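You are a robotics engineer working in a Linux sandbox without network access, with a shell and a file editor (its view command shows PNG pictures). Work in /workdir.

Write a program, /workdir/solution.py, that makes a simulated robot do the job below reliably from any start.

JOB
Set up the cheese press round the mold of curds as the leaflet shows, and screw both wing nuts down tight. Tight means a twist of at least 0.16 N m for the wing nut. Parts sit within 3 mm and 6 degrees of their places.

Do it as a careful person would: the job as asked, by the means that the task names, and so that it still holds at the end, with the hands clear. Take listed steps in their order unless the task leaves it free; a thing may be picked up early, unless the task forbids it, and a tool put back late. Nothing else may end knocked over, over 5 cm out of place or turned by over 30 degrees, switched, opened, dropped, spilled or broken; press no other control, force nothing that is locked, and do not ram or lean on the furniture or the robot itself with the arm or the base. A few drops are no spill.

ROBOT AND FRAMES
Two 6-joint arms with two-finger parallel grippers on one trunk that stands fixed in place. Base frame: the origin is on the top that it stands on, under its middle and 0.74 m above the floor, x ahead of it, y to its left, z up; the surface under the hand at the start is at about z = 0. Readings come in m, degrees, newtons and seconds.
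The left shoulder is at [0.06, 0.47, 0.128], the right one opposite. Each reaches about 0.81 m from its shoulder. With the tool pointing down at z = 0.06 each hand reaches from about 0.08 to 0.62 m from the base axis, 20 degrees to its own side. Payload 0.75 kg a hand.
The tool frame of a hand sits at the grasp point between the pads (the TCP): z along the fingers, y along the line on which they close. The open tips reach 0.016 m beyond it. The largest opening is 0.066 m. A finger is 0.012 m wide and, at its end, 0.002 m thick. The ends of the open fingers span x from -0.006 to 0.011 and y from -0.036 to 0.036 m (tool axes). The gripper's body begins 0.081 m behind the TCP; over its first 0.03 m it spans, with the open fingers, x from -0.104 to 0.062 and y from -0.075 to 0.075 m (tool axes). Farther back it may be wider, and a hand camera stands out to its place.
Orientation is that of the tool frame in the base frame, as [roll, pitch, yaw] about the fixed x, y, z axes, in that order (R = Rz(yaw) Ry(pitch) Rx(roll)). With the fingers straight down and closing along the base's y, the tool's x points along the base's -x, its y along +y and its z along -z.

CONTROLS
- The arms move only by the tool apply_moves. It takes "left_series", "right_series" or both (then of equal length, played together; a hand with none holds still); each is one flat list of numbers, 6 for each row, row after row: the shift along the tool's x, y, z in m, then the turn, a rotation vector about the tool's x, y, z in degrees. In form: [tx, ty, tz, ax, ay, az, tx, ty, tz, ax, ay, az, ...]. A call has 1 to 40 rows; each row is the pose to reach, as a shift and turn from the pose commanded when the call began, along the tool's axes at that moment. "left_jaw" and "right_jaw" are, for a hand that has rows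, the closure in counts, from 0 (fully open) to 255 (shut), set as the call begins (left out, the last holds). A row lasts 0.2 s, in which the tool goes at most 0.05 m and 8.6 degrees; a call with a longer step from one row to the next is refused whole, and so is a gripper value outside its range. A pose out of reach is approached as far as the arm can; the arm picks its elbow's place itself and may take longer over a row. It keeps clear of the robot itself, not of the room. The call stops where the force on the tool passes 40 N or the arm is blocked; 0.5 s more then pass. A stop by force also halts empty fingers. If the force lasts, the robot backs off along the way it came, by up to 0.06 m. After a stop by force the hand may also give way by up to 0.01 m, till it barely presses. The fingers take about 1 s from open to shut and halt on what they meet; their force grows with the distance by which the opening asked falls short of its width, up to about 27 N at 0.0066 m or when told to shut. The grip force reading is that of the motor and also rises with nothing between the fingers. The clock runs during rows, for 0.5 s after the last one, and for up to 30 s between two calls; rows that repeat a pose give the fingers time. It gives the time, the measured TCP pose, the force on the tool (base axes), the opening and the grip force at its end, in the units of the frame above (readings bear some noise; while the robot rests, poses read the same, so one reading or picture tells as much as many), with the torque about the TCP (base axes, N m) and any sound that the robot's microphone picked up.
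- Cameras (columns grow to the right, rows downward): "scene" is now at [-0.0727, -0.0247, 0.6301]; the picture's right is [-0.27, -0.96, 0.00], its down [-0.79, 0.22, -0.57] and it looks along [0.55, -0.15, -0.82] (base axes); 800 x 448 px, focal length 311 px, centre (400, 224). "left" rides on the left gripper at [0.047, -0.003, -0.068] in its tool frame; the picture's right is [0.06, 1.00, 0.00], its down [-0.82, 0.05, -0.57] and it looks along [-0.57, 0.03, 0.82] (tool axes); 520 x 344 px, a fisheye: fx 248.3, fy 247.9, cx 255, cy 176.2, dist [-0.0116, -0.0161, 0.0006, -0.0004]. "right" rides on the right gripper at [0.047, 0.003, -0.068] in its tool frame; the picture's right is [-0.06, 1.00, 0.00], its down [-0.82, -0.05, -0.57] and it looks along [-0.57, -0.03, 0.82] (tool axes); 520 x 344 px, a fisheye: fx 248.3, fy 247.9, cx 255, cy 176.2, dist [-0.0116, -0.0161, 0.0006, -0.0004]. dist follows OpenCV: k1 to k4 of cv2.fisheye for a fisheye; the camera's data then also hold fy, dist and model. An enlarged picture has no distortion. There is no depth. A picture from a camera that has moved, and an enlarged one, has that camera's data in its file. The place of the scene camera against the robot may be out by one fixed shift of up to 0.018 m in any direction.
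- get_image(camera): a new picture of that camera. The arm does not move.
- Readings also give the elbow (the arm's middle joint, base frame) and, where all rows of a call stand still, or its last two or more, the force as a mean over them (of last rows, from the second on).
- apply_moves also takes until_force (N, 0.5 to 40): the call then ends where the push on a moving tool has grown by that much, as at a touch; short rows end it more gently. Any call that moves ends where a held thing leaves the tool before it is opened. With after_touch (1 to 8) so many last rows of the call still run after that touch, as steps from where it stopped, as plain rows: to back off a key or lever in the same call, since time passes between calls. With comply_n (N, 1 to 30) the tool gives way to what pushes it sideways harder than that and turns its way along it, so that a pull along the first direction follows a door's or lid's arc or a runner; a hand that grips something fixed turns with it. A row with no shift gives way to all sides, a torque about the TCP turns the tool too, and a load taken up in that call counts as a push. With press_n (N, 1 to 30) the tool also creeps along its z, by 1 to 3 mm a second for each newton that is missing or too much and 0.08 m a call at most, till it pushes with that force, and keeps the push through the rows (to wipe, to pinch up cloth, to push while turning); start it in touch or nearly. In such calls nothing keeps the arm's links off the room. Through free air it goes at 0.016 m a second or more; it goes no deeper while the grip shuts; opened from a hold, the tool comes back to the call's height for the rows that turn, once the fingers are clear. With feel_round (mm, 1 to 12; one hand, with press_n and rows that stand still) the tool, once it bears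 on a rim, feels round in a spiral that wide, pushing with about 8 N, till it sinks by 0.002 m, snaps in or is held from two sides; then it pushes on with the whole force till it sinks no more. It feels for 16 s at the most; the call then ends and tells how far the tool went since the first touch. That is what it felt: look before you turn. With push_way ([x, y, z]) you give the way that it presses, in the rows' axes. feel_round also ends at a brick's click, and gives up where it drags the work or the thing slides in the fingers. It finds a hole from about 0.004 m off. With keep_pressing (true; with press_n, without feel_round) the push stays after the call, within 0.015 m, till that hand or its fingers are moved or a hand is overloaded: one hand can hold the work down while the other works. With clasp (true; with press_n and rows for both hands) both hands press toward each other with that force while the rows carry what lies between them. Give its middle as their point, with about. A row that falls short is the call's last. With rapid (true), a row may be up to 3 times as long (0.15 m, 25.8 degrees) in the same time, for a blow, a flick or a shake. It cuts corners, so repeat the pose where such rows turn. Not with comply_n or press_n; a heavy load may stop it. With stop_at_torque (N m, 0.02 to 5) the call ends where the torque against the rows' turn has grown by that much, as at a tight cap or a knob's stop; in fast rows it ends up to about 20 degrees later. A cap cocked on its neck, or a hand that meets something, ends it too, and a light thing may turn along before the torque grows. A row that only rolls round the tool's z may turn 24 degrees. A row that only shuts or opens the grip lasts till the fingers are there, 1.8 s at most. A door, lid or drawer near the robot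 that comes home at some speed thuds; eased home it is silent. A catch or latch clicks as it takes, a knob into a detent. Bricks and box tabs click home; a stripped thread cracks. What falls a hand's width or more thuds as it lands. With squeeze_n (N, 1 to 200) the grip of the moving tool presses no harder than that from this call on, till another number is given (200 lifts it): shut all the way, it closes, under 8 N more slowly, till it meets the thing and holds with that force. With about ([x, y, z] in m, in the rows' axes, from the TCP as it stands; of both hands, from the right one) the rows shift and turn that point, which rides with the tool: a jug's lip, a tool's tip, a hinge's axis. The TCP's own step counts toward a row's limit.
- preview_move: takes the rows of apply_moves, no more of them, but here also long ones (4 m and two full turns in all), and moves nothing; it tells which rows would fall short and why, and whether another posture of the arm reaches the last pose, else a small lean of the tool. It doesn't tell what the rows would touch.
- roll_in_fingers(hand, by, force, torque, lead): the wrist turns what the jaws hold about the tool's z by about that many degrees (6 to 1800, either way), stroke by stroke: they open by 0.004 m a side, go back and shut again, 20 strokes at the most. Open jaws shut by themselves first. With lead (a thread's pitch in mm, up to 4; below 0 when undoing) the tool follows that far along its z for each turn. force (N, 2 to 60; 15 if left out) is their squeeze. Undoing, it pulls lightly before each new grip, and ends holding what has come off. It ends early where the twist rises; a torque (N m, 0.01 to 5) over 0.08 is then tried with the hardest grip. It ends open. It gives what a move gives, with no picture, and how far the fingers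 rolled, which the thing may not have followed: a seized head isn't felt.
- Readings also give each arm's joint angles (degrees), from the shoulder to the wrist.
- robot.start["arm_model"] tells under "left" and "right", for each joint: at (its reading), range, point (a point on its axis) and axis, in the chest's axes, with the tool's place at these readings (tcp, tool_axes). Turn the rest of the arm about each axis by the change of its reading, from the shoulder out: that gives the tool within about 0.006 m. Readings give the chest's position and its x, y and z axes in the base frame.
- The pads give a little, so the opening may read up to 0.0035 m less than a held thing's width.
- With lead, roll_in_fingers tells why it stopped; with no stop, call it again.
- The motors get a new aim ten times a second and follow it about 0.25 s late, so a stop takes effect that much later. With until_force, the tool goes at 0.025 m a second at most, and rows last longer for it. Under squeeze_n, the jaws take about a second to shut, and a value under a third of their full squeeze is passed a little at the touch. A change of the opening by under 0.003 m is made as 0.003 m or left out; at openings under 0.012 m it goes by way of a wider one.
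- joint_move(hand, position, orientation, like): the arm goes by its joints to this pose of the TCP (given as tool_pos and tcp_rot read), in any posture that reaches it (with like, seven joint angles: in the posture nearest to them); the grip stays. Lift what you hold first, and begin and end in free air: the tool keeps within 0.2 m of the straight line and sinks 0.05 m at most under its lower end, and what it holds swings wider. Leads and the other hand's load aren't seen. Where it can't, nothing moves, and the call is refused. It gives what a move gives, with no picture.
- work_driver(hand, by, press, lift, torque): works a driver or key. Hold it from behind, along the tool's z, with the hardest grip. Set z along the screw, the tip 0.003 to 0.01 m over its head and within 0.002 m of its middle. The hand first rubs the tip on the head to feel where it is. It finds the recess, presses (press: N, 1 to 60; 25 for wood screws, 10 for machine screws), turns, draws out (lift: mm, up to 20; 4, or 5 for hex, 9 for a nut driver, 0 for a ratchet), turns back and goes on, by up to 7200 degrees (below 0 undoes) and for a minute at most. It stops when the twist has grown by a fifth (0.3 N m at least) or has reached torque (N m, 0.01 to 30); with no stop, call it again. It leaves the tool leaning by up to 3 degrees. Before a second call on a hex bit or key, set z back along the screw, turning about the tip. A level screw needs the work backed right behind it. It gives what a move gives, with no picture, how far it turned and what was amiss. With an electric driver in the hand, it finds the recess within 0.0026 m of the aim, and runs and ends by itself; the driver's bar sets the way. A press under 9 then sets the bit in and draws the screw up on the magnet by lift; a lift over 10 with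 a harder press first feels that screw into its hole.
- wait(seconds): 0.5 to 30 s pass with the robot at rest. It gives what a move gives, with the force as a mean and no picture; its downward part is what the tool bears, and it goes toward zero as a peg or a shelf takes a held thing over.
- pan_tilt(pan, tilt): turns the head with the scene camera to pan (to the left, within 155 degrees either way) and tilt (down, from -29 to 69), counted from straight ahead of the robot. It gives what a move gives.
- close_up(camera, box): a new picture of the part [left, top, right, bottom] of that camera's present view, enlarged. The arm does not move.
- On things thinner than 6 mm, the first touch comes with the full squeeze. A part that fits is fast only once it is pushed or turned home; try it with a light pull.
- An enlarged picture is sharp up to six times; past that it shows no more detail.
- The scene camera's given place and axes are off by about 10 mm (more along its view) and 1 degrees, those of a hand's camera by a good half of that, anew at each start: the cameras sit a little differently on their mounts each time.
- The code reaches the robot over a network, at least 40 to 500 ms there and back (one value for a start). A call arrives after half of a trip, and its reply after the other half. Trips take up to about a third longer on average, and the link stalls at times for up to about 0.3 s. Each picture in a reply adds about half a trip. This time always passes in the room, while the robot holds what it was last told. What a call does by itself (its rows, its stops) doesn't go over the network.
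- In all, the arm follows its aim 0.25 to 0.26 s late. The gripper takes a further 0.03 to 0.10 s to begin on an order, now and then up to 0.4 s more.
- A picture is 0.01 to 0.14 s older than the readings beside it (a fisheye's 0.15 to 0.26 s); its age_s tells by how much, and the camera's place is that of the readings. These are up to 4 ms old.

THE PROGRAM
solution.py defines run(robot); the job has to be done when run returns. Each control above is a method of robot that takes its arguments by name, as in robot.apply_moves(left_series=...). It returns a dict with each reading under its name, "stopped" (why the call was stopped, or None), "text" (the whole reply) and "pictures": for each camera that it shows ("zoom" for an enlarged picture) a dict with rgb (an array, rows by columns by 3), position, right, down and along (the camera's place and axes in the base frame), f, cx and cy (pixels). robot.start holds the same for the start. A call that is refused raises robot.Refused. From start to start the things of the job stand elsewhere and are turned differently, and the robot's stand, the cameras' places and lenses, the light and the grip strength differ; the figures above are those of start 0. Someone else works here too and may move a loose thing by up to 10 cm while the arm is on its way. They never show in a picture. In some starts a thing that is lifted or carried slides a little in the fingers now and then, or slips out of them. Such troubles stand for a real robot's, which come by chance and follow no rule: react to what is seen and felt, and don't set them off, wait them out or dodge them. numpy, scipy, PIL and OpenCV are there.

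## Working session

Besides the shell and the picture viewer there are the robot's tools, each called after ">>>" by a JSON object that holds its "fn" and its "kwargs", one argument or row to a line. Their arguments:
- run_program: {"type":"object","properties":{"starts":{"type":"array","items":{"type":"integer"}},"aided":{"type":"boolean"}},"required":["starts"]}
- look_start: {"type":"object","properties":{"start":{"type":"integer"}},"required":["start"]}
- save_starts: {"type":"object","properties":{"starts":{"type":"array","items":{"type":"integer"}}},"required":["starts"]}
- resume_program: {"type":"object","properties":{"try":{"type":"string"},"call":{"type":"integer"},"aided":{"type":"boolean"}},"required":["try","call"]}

Start 0 reads:
clock: 0.0
left_tool_pos: [0.3953, 0.4697, 0.2033]
left_tcp_rot: [179.9, -0.7, -179.9]
left_ft_force: [-0.1, -0.3, -0.2]
left_ft_torque: [0.03, -0.02, -0.03]
left_finger_gap: 0.066
left_gripper_force: 0.1
left_joint angles: [0.1, -3.8, 0.0, 99.2, -0.1, 85.4, 0.1]
left_elbow: [0.0988, 0.47, 0.4309]
right_tool_pos: [0.3148, -0.4869, 0.3477]
right_tcp_rot: [-180.0, -0.7, -180.0]
right_ft_force: [-0.3, 0.4, -0.6]
right_ft_torque: [0.0, -0.05, 0.05]
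right_finger_gap: 0.066
right_gripper_force: 0.0
right_joint angles: [-3.8, -14.9, 0.0, 82.6, -0.1, 113.1, -3.8]
right_elbow: [0.0401, -0.4692, 0.4329]
chest position: [0.0001, 0.0001, 0.128]
chest axes: [[1.0, 0.0004, 0.0], [-0.0004, 1.0, 0.0], [0.0, 0.0, 1.0]]
head pan, tilt: [-15.8, 55.2]
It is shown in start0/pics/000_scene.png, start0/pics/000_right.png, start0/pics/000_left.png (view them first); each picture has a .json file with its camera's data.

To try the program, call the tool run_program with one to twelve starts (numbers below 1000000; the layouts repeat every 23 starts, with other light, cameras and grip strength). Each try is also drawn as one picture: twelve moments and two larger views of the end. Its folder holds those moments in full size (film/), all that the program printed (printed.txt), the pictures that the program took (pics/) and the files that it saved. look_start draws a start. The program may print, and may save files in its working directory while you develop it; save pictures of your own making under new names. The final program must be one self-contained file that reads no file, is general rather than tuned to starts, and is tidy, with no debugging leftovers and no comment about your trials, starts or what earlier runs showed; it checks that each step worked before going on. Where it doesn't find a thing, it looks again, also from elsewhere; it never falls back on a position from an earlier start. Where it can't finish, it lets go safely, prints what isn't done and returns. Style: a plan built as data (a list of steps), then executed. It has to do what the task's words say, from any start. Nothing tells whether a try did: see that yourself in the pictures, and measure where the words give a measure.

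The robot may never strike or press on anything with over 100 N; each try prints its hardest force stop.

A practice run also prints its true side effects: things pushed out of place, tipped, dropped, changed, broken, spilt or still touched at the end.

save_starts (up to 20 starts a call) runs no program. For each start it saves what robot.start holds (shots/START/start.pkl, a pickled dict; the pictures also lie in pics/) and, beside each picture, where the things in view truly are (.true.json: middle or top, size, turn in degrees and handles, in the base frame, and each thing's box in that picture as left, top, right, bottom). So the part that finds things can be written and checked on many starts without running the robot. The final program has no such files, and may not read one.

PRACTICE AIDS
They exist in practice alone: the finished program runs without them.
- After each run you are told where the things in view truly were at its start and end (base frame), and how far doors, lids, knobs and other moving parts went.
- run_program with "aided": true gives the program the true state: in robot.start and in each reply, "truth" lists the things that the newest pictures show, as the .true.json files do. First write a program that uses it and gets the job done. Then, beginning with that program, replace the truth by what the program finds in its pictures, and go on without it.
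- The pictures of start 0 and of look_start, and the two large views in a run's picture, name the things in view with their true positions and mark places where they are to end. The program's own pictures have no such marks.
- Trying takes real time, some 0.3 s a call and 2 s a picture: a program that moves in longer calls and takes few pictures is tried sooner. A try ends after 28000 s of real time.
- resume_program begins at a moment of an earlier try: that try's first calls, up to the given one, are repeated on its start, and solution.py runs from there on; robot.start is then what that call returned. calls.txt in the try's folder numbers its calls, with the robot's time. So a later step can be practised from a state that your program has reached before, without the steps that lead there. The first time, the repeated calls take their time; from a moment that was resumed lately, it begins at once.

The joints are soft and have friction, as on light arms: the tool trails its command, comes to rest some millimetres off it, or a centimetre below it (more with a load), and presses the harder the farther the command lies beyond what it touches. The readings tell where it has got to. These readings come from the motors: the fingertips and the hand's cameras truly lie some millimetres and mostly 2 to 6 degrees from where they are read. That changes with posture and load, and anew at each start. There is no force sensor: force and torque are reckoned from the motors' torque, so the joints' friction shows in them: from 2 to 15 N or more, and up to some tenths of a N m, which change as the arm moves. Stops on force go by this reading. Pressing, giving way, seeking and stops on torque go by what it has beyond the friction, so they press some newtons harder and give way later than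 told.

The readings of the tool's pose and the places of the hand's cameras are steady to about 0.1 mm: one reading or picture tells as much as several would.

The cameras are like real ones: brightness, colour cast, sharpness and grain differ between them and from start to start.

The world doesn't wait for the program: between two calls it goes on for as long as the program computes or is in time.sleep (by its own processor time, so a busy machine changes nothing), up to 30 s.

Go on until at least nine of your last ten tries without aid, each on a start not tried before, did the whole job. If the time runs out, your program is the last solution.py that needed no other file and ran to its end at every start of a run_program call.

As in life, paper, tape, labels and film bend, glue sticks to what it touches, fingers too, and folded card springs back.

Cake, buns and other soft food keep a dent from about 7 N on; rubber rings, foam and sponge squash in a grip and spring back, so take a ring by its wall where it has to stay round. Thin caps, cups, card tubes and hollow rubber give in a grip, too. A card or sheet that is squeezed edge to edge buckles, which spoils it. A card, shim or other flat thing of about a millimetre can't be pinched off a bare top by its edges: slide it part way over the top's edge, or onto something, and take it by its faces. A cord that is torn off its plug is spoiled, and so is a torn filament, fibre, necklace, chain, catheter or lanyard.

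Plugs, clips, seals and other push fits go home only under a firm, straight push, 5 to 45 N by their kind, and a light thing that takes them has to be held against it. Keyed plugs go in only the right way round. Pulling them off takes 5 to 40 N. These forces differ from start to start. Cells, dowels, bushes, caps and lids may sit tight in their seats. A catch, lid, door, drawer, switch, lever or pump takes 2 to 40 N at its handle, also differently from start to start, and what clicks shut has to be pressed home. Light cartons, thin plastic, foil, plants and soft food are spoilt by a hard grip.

```bash
cd /workdir; ls -laR . | head -50; cat start0/pics/*.json; nproc; free -g; python3 -c "import cv2, numpy, scipy; print(cv2.__version__, numpy.__version__, scipy.__version__)"; pip list 2>/dev/null
```

```text
.:
total 16
drwxr-xr-x  4 agent agent 4096 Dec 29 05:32 .
drwxr-xr-x 22 root  root  4096 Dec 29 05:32 ..
drwxr-xr-x  2 agent agent 4096 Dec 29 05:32 pics
drwxr-xr-x  3 agent agent 4096 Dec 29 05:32 start0

./pics:
total 8
drwxr-xr-x 2 agent agent 4096 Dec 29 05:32 .
drwxr-xr-x 4 agent agent 4096 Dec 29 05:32 ..

./start0:
total 12
drwxr-xr-x 3 agent agent 4096 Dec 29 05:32 .
drwxr-xr-x 4 agent agent 4096 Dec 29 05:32 ..
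drwxr-xr-x 2 agent agent 4096 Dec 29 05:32 pics

./start0/pics:
total 1040
drwxr-xr-x 2 agent agent   4096 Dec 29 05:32 .
drwxr-xr-x 3 agent agent   4096 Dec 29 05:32 ..
-rw-r--r-- 1 agent agent    271 Jan  1  1970 000_left.json
-rw-r--r-- 1 agent agent 255695 Jan  1  1970 000_left.png
-rw-r--r-- 1 agent agent    278 Jan  1  1970 000_right.json
-rw-r--r-- 1 agent agent 241846 Jan  1  1970 000_right.png
-rw-r--r-- 1 agent agent    200 Jan  1  1970 000_scene.json
-rw-r--r-- 1 agent agent 539485 Jan  1  1970 000_scene.png
{"position": [0.35, 0.4661, 0.2717], "right": [-0.0619, 0.998, 0.0025], "down": [0.8236, 0.0496, 0.565], "along": [0.5638, 0.037, -0.8251], "f": 248.3, "cx": 255.0, "cy": 176.2, "fy": 247.9, "dist": [-0.0116, -0.0161, 0.0006, -0.0004], "model": "fisheye", "age_s": 0.225}{"position": [0.267, -0.4841, 0.4168], "right": [0.0594, 0.9983, -0.0013], "down": [0.8234, -0.0482, 0.5654], "along": [0.5643, -0.0347, -0.8249], "f": 248.3, "cx": 255.0, "cy": 176.2, "fy": 247.9, "dist": [-0.0116, -0.0161, 0.0006, -0.0004], "model": "fisheye", "age_s": 0.195}{"position": [-0.0727, -0.0247, 0.6301], "right": [-0.2715, -0.9624, 0.0], "down": [-0.7907, 0.223, -0.5702], "along": [0.5488, -0.1548, -0.8215], "f": 311.4, "cx": 400.0, "cy": 224.0, "age_s": 0.017}2
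               total        used        free      shared  buff/cache   available
Mem:               3           0           3           0           0           3
Swap:              0           0           0
4.12.0 2.3.5 1.16.1
```

View /workdir/start0/pics/000_scene.png

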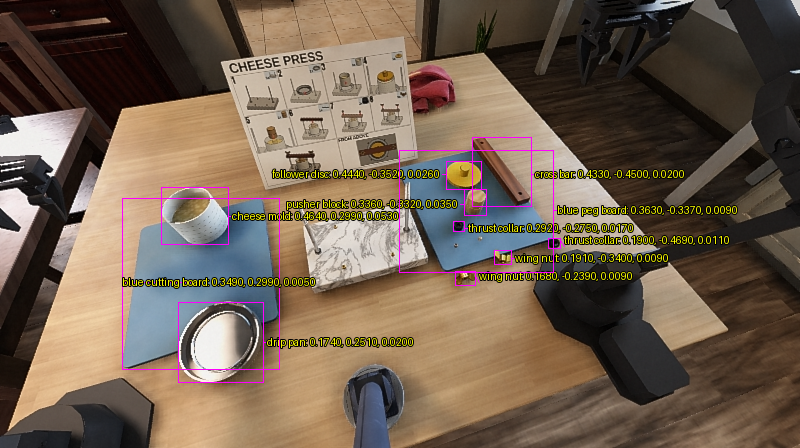

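View /workdir/start0/pics/000_right.png

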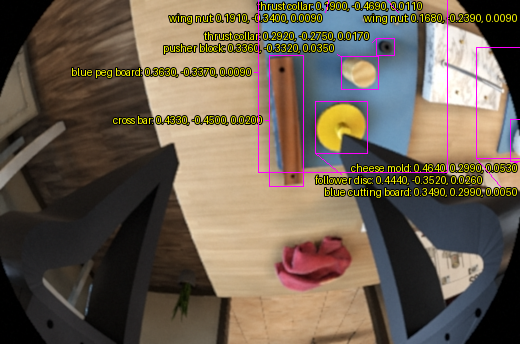

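View /workdir/start0/pics/000_left.png

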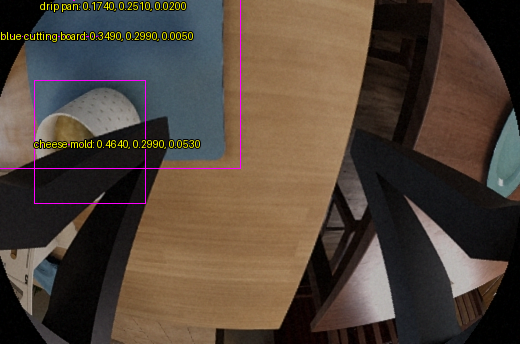

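>>> {"fn": "save_starts", "kwargs": {
  "starts": [0,1,2,3,4,5,6,7,8,9,10,11,12,13,14,15,16,17,18,19]
}}

```text
shots/0: start.pkl, pics/000_scene.true.json, pics/000_right.true.json, pics/000_left.true.json
shots/1: start.pkl, pics/000_scene.true.json, pics/000_right.true.json, pics/000_left.true.json
shots/2: start.pkl, pics/000_scene.true.json, pics/000_right.true.json, pics/000_left.true.json
shots/3: start.pkl, pics/000_scene.true.json, pics/000_right.true.json, pics/000_left.true.json
shots/4: start.pkl, pics/000_scene.true.json, pics/000_right.true.json, pics/000_left.true.json
shots/5: start.pkl, pics/000_scene.true.json, pics/000_right.true.json, pics/000_left.true.json
shots/6: start.pkl, pics/000_scene.true.json, pics/000_right.true.json, pics/000_left.true.json
shots/7: start.pkl, pics/000_scene.true.json, pics/000_right.true.json, pics/000_left.true.json
shots/8: start.pkl, pics/000_scene.true.json, pics/000_right.true.json, pics/000_left.true.json
shots/9: start.pkl, pics/000_scene.true.json, pics/000_right.true.json, pics/000_left.true.json
shots/10: start.pkl, pics/000_scene.true.json, pics/000_right.true.json, pics/000_left.true.json
shots/11: start.pkl, pics/000_scene.true.json, pics/000_right.true.json, pics/000_left.true.json
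shots/12: start.pkl, pics/000_scene.true.json, pics/000_right.true.json, pics/000_left.true.json
shots/13: start.pkl, pics/000_scene.true.json, pics/000_right.true.json, pics/000_left.true.json
shots/14: start.pkl, pics/000_scene.true.json, pics/000_right.true.json, pics/000_left.true.json
shots/15: start.pkl, pics/000_scene.true.json, pics/000_right.true.json, pics/000_left.true.json
shots/16: start.pkl, pics/000_scene.true.json, pics/000_right.true.json, pics/000_left.true.json
shots/17: start.pkl, pics/000_scene.true.json, pics/000_right.true.json, pics/000_left.true.json
shots/18: start.pkl, pics/000_scene.true.json, pics/000_right.true.json, pics/000_left.true.json
shots/19: start.pkl, pics/000_scene.true.json, pics/000_right.true.json, pics/000_left.true.json
```

```bash
cd /workdir; cat > solution.py <<'EOF'
import numpy as np, pickle
from PIL import Image
def run(robot):
    print({k:v for k,v in robot.start.items() if k not in ('pictures',)})
    r = robot.close_up(camera='scene', box=[210,30,430,200])
    print(r['text'])
    print({k:(v if k!='rgb' else v.shape) for k,v in r['pictures']['zoom'].items()})
    for b in ([215,50,325,120],[310,40,420,110],[230,100,340,170],[320,90,430,160],[250,130,360,200],[330,120,430,180],[290,170,440,300],[430,130,570,290],[150,170,280,260],[160,290,290,390]):
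        r = robot.close_up(camera='scene', box=b)
EOF
```

```text
(no output)
```

>>> {"fn": "run_program", "kwargs": {
  "starts": [0],
  "aided": true
}}

```text
start 0: the program ran to its end; ended at 1 s after 11 calls; force stops 0; side effects: none; picture: runs/002_start0/film.png
truly, at the start (base frame, m): drip pan middle [0.174, 0.251, 0.02], turned -39.0 degrees; cheese mold middle [0.464, 0.299, 0.053], turned -140.0 degrees; follower disc middle [0.444, -0.352, 0.026], turned -7.0 degrees; pusher block middle [0.336, -0.332, 0.035], turned 160.0 degrees; cross bar middle [0.433, -0.45, 0.02], turned -177.0 degrees; thrust collar middle [0.19, -0.469, 0.011], turned 99.0 degrees; thrust collar middle [0.292, -0.275, 0.017], turned -153.0 degrees; wing nut middle [0.168, -0.239, 0.009], turned -91.0 degrees; wing nut middle [0.191, -0.34, 0.009], turned 61.0 degrees; blue cutting board middle [0.349, 0.299, 0.005], turned -87.0 degrees; blue peg board middle [0.363, -0.337, 0.009], turned -88.0 degrees
truly, at the end (base frame, m): drip pan middle [0.174, 0.251, 0.02], turned -39.0 degrees; cheese mold middle [0.464, 0.299, 0.053], turned -140.0 degrees; follower disc middle [0.444, -0.352, 0.026], turned -7.0 degrees; pusher block middle [0.336, -0.332, 0.035], turned 160.0 degrees; cross bar middle [0.433, -0.45, 0.02], turned -177.0 degrees; thrust collar middle [0.19, -0.469, 0.011], turned 99.0 degrees; thrust collar middle [0.292, -0.275, 0.017], turned -153.0 degrees; wing nut middle [0.168, -0.239, 0.009], turned -91.0 degrees; wing nut middle [0.191, -0.34, 0.009], turned 61.0 degrees; blue cutting board middle [0.349, 0.299, 0.005], turned -87.0 degrees; blue peg board middle [0.363, -0.337, 0.009], turned -88.0 degrees
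_z': [0.0, 0.023]}, {'name': 'thrust collar', 'centre': [0.292, -0.275, 0.017], 'size': [0.022, 0.021, 0.014], 'yaw': -153.0, 'tilt': 0, 'foot_top_z': [0.01, 0.024]}, {'name': 'wing nut', 'centre': [0.168, -0.239, 0.009], 'size': [0.042, 0.018, 0.023], 'yaw': -91.0, 'tilt': 90, 'foot_top_z': [0.0, 0.018]}, {'name': 'wing nut', 'centre': [0.191, -0.34, 0.009], 'size': [0.042, 0.018, 0.023], 'yaw': 61.0, 'tilt': 88, 'foot_top_z': [-0.007, 0.025]}, {'name': 'blue cutting board', 'centre': [0.349, 0.299, 0.005], 'size': [0.28, 0.33, 0.01], 'yaw': -87.0, 'tilt': 0, 'foot_top_z': [0.0, 0.01]}, {'name': 'blue peg board', 'centre': [0.363, -0.337, 0.009], 'size': [0.28, 0.33, 0.018], 'yaw': -88.0, 'tilt': 0, 'foot_top_z': [0.0, 0.018]}], 'arm_model': {'left': {'at': [0.12, -3.82, 0.0, 99.22, -0.13, 85.37, 0.13], 'range': [[-175.0, 175.0], [-104.0, 70.0], [0.0, 0.0], [2.0, 178.0], [-175.0, 175.0], [-105.0, 126.0], [-175.0, 175.0]], 'point': [[0.06, 0.47, -0.048], [0.06, 0.47, 0.0], [0.06, 0.47, 0.0], [0.0995, 0.4699, 0.3033], [0.2986, 0.4695, 0.2845], [0.3981, 0.4693, 0.2751], [0.3967, 0.4695, 0.1704]], 'axis': [[0.0, 0.0, -1.0], [0.0021, 1.0, 0.0], [0.0, 0.0, 0.0], [0.0021, 1.0, 0.0], [-0.9956, 0.0021, 0.0941], [0.0023, 1.0, 0.0022], [0.0135, -0.0022, 0.9999]], 'slides': [False, False, False, False, False, False, False], 'tcp': [0.3955, 0.4697, 0.0754], 'tool_axes': [[-0.9999, -0.0007, 0.0127], [-0.0007, 1.0, 0.0022], [-0.0127, 0.0022, -0.9999]]}, 'right': {'at': [-3.78, -14.93, 0.0, 82.56, -0.06, 113.11, -3.78], 'range': [[-175.0, 175.0], [-104.0, 70.0], [0.0, 0.0], [2.0, 178.0], [-175.0, 175.0], [-105.0, 126.0], [-175.0, 175.0]], 'point': [[0.06, -0.47, -0.048], [0.06, -0.47, 0.0], [0.06, -0.47, 0.0], [0.0403, -0.4687, 0.3053], [0.2249, -0.4809, 0.3813], [0.3172, -0.487, 0.4194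], [0.3158, -0.487, 0.3147]], 'axis': [[0.0, 0.0, 1.0], [0.0659, 0.9978, 0.0], [0.0, 0.0, 0.0], [0.0659, 0.9978, 0.0], [0.9228, -0.0609, 0.3805], [0.0663, 0.9978, -0.001], [-0.0132, -0.0001, -0.9999]], 'slides': [False, False, False, False, False, False, False], 'tcp': [0.3146, -0.487, 0.2197], 'tool_axes': [[-0.9999, 0.0011, 0.0124], [0.0011, 1.0, -0.0001], [-0.0124, -0.0001, -0.9999]]}}}
2.63 times; it has an f, cx and cy of its own
{'position': array([-0.0727, -0.0247,  0.6301]), 'right': array([-0.2718, -0.9623,  0.    ]), 'down': array([-0.7906,  0.2233, -0.5702]), 'along': array([ 0.5487, -0.155 , -0.8215]), 'f': 820.5, 'cx': 610.8, 'cy': 511.2, 'age_s': 0.044, 'rgb': (448, 800, 3)}
```

```bash
cd /workdir; ls -R runs/002_start0; cat runs/002_start0/calls.txt; cat runs/002_start0/printed.txt | cut -c1-6000; cat shots/0/pics/000_scene.true.json; ls shots/0 shots/0/pics
```

```text
runs/002_start0:
calls.txt
film
film.png
pics
printed.txt
solution.py

runs/002_start0/film:
00_0s.png
01_0s.png
02_0s.png
03_0s.png
04_0s.png
05_0s.png
06_1s.png
07_1s.png
08_1s.png
09_1s.png
10_1s.png
11_1s.png

runs/002_start0/pics:
000_left.json
000_left.png
000_right.json
000_right.png
000_scene.json
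000_scene.png
001_zoom.json
001_zoom.png
002_zoom.json
002_zoom.png
003_zoom.json
003_zoom.png
004_zoom.json
004_zoom.png
005_zoom.json
005_zoom.png
006_zoom.json
006_zoom.png
007_zoom.json
007_zoom.png
008_zoom.json
008_zoom.png
009_zoom.json
009_zoom.png
010_zoom.json
010_zoom.png
011_zoom.json
011_zoom.png
1 0.1 s close_up
2 0.2 s close_up
3 0.3 s close_up
4 0.4 s close_up
5 0.5 s close_up
6 0.6 s close_up
7 0.8 s close_up
8 0.9 s close_up
9 1.0 s close_up
10 1.1 s close_up
11 1.2 s close_up
{'stopped': None, 'text': 'clock: 0.0\nleft_tool_pos: [0.3953, 0.4697, 0.2033]\nleft_tcp_rot: [179.9, -0.7, -179.9]\nleft_ft_force: [-0.1, -0.3, -0.2]\nleft_ft_torque: [0.03, -0.02, -0.03]\nleft_finger_gap: 0.066\nleft_gripper_force: 0.1\nleft_joint angles: [0.1, -3.8, 0.0, 99.2, -0.1, 85.4, 0.1]\nleft_elbow: [0.0988, 0.47, 0.4309]\nright_tool_pos: [0.3148, -0.4869, 0.3477]\nright_tcp_rot: [-180.0, -0.7, -180.0]\nright_ft_force: [-0.3, 0.4, -0.6]\nright_ft_torque: [0.0, -0.05, 0.05]\nright_finger_gap: 0.066\nright_gripper_force: 0.0\nright_joint angles: [-3.8, -14.9, 0.0, 82.6, -0.1, 113.1, -3.8]\nright_elbow: [0.0401, -0.4692, 0.4329]\nchest position: [0.0001, 0.0001, 0.128]\nchest axes: [[1.0, 0.0004, 0.0], [-0.0004, 1.0, 0.0], [0.0, 0.0, 1.0]]\nhead pan, tilt: [-15.8, 55.2]', 'clock': 0.0, 'left_tool_pos': [0.3953, 0.4697, 0.2033], 'left_tcp_rot': [179.9, -0.7, -179.9], 'left_ft_force': [-0.1, -0.3, -0.2], 'left_ft_torque': [0.03, -0.02, -0.03], 'left_finger_gap': 0.066, 'left_gripper_force': 0.1, 'left_joint angles': [0.1, -3.8, 0.0, 99.2, -0.1, 85.4, 0.1], 'left_elbow': [0.0988, 0.47, 0.4309], 'right_tool_pos': [0.3148, -0.4869, 0.3477], 'right_tcp_rot': [-180.0, -0.7, -180.0], 'right_ft_force': [-0.3, 0.4, -0.6], 'right_ft_torque': [0.0, -0.05, 0.05], 'right_finger_gap': 0.066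, 'right_gripper_force': 0.0, 'right_joint angles': [-3.8, -14.9, 0.0, 82.6, -0.1, 113.1, -3.8], 'right_elbow': [0.0401, -0.4692, 0.4329], 'chest position': [0.0001, 0.0001, 0.128], 'chest axes': [[1.0, 0.0004, 0.0], [-0.0004, 1.0, 0.0], [0.0, 0.0, 1.0]], 'head pan, tilt': [-15.8, 55.2], 'truth': [{'name': 'drip pan', 'centre': [0.174, 0.251, 0.02], 'size': [0.14, 0.14, 0.022], 'yaw': -39.0, 'tilt': 7, 'foot_top_z': [-0.004, 0.043]}, {'name': 'cheese mold', 'centre': [0.464, 0.299, 0.053], 'size': [0.1, 0.1, 0.085], 'yaw': -140.0, 'tilt': 0, 'foot_top_z': [0.01, 0.095]}, {'name': 'follower disc', 'centre': [0.444, -0.352, 0.026], 'size': [0.092, 0.092, 0.032], 'yaw': -7.0, 'tilt': 0, 'foot_top_z': [0.01, 0.042]}, {'name': 'pusher block', 'centre': [0.336, -0.332, 0.035], 'size': [0.042, 0.042, 0.05], 'yaw': 160.0, 'tilt': 0, 'foot_top_z': [0.01, 0.06]}, {'name': 'cross bar', 'centre': [0.433, -0.45, 0.02], 'size': [0.24, 0.036, 0.02], 'yaw': -177.0, 'tilt': 0, 'foot_top_z': [0.01, 0.03]}, {'name': 'thrust collar', 'centre': [0.19, -0.469, 0.011], 'size': [0.022, 0.021, 0.014], 'yaw': 99.0, 'tilt': 29, 'foot_top_z': [0.0, 0.023]}, {'name': 'thrust collar', 'centre': [0.292, -0.275, 0.017], 'size': [0.022, 0.021, 0.014], 'yaw': -153.0, 'tilt': 0, 'foot_top_z': [0.01, 0.024]}, {'name': 'wing nut', 'centre': [0.168, -0.239, 0.009], 'size': [0.042, 0.018, 0.023], 'yaw': -91.0, 'tilt': 90, 'foot_top_z': [0.0, 0.018]}, {'name': 'wing nut', 'centre': [0.191, -0.34, 0.009], 'size': [0.042, 0.018, 0.023], 'yaw': 61.0, 'tilt': 88, 'foot_top_z': [-0.007, 0.025]}, {'name': 'blue cutting board', 'centre': [0.349, 0.299, 0.005], 'size': [0.28, 0.33, 0.01], 'yaw': -87.0, 'tilt': 0, 'foot_top_z': [0.0, 0.01]}, {'name': 'blue peg board', 'centre': [0.363, -0.337, 0.009], 'size': [0.28, 0.33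, 0.018], 'yaw': -88.0, 'tilt': 0, 'foot_top_z': [0.0, 0.018]}], 'arm_model': {'left': {'at': [0.12, -3.82, 0.0, 99.22, -0.13, 85.37, 0.13], 'range': [[-175.0, 175.0], [-104.0, 70.0], [0.0, 0.0], [2.0, 178.0], [-175.0, 175.0], [-105.0, 126.0], [-175.0, 175.0]], 'point': [[0.06, 0.47, -0.048], [0.06, 0.47, 0.0], [0.06, 0.47, 0.0], [0.0995, 0.4699, 0.3033], [0.2986, 0.4695, 0.2845], [0.3981, 0.4693, 0.2751], [0.3967, 0.4695, 0.1704]], 'axis': [[0.0, 0.0, -1.0], [0.0021, 1.0, 0.0], [0.0, 0.0, 0.0], [0.0021, 1.0, 0.0], [-0.9956, 0.0021, 0.0941], [0.0023, 1.0, 0.0022], [0.0135, -0.0022, 0.9999]], 'slides': [False, False, False, False, False, False, False], 'tcp': [0.3955, 0.4697, 0.0754], 'tool_axes': [[-0.9999, -0.0007, 0.0127], [-0.0007, 1.0, 0.0022], [-0.0127, 0.0022, -0.9999]]}, 'right': {'at': [-3.78, -14.93, 0.0, 82.56, -0.06, 113.11, -3.78], 'range': [[-175.0, 175.0], [-104.0, 70.0], [0.0, 0.0], [2.0, 178.0], [-175.0, 175.0], [-105.0, 126.0], [-175.0, 175.0]], 'point': [[0.06, -0.47, -0.048], [0.06, -0.47, 0.0], [0.06, -0.47, 0.0], [0.0403, -0.4687, 0.3053], [0.2249, -0.4809, 0.3813], [0.3172, -0.487, 0.4194], [0.3158, -0.487, 0.3147]], 'axis': [[0.0, 0.0, 1.0], [0.0659, 0.9978, 0.0], [0.0, 0.0, 0.0], [0.0659, 0.9978, 0.0], [0.9228, -0.0609, 0.3805], [0.0663, 0.9978, -0.001], [-0.0132, -0.0001, -0.9999]], 'slides': [False, False, False, False, False, False, False], 'tcp': [0.3146, -0.487, 0.2197], 'tool_axes': [[-0.9999, 0.0011, 0.0124], [0.0011, 1.0, -0.0001], [-0.0124, -0.0001, -0.9999]]}}}
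2.63 times; it has an f, cx and cy of its own
{'position': array([-0.0727, -0.0247,  0.6301]), 'right': array([-0.2718, -0.9623,  0.    ]), 'down': array([-0.7906,  0.2233, -0.5702]), 'along': array([ 0.5487, -0.155 , -0.8215]), 'f': 820.5, 'cx': 610.8, 'cy': 511.2, 'age_s': 0.044, 'rgb': (448, 800, 3)}
{"time_s": 0.0, "things": [{"name": "drip pan", "centre": [0.174, 0.251, 0.02], "size": [0.14, 0.14, 0.022], "yaw": -39.0, "tilt": 7, "foot_top_z": [-0.004, 0.043], "box": [178, 302, 263, 382]}, {"name": "cheese mold", "centre": [0.464, 0.299, 0.053], "size": [0.1, 0.1, 0.085], "yaw": -140.0, "tilt": 0, "foot_top_z": [0.01, 0.095], "box": [161, 187, 228, 244]}, {"name": "follower disc", "centre": [0.444, -0.352, 0.026], "size": [0.092, 0.092, 0.032], "yaw": -7.0, "tilt": 0, "foot_top_z": [0.01, 0.042], "box": [446, 161, 481, 189]}, {"name": "pusher block", "centre": [0.336, -0.332, 0.035], "size": [0.042, 0.042, 0.05], "yaw": 160.0, "tilt": 0, "foot_top_z": [0.01, 0.06], "box": [464, 189, 486, 215]}, {"name": "cross bar", "centre": [0.433, -0.45, 0.02], "size": [0.24, 0.036, 0.02], "yaw": -177.0, "tilt": 0, "foot_top_z": [0.01, 0.03], "box": [472, 137, 531, 206]}, {"name": "thrust collar", "centre": [0.19, -0.469, 0.011], "size": [0.022, 0.021, 0.014], "yaw": 99.0, "tilt": 29, "foot_top_z": [0.0, 0.023], "box": [548, 238, 560, 248]}, {"name": "thrust collar", "centre": [0.292, -0.275, 0.017], "size": [0.022, 0.021, 0.014], "yaw": -153.0, "tilt": 0, "foot_top_z": [0.01, 0.024], "box": [453, 221, 464, 231]}, {"name": "wing nut", "centre": [0.168, -0.239, 0.009], "size": [0.042, 0.018, 0.023], "yaw": -91.0, "tilt": 90, "foot_top_z": [0.0, 0.018], "box": [455, 271, 475, 285]}, {"name": "wing nut", "centre": [0.191, -0.34, 0.009], "size": [0.042, 0.018, 0.023], "yaw": 61.0, "tilt":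 88, "foot_top_z": [-0.007, 0.025], "box": [494, 250, 511, 264]}, {"name": "blue cutting board", "centre": [0.349, 0.299, 0.005], "size": [0.28, 0.33, 0.01], "yaw": -87.0, "tilt": 0, "foot_top_z": [0.0, 0.01], "box": [122, 198, 279, 369]}, {"name": "blue peg board", "centre": [0.363, -0.337, 0.009], "size": [0.28, 0.33, 0.018], "yaw": -88.0, "tilt": 0, "foot_top_z": [0.0, 0.018], "box": [399, 150, 553, 272]}]}shots/0:
pics
start.pkl

shots/0/pics:
000_left.json
000_left.png
000_left.true.json
000_right.json
000_right.png
000_right.true.json
000_scene.json
000_scene.png
000_scene.true.json
```

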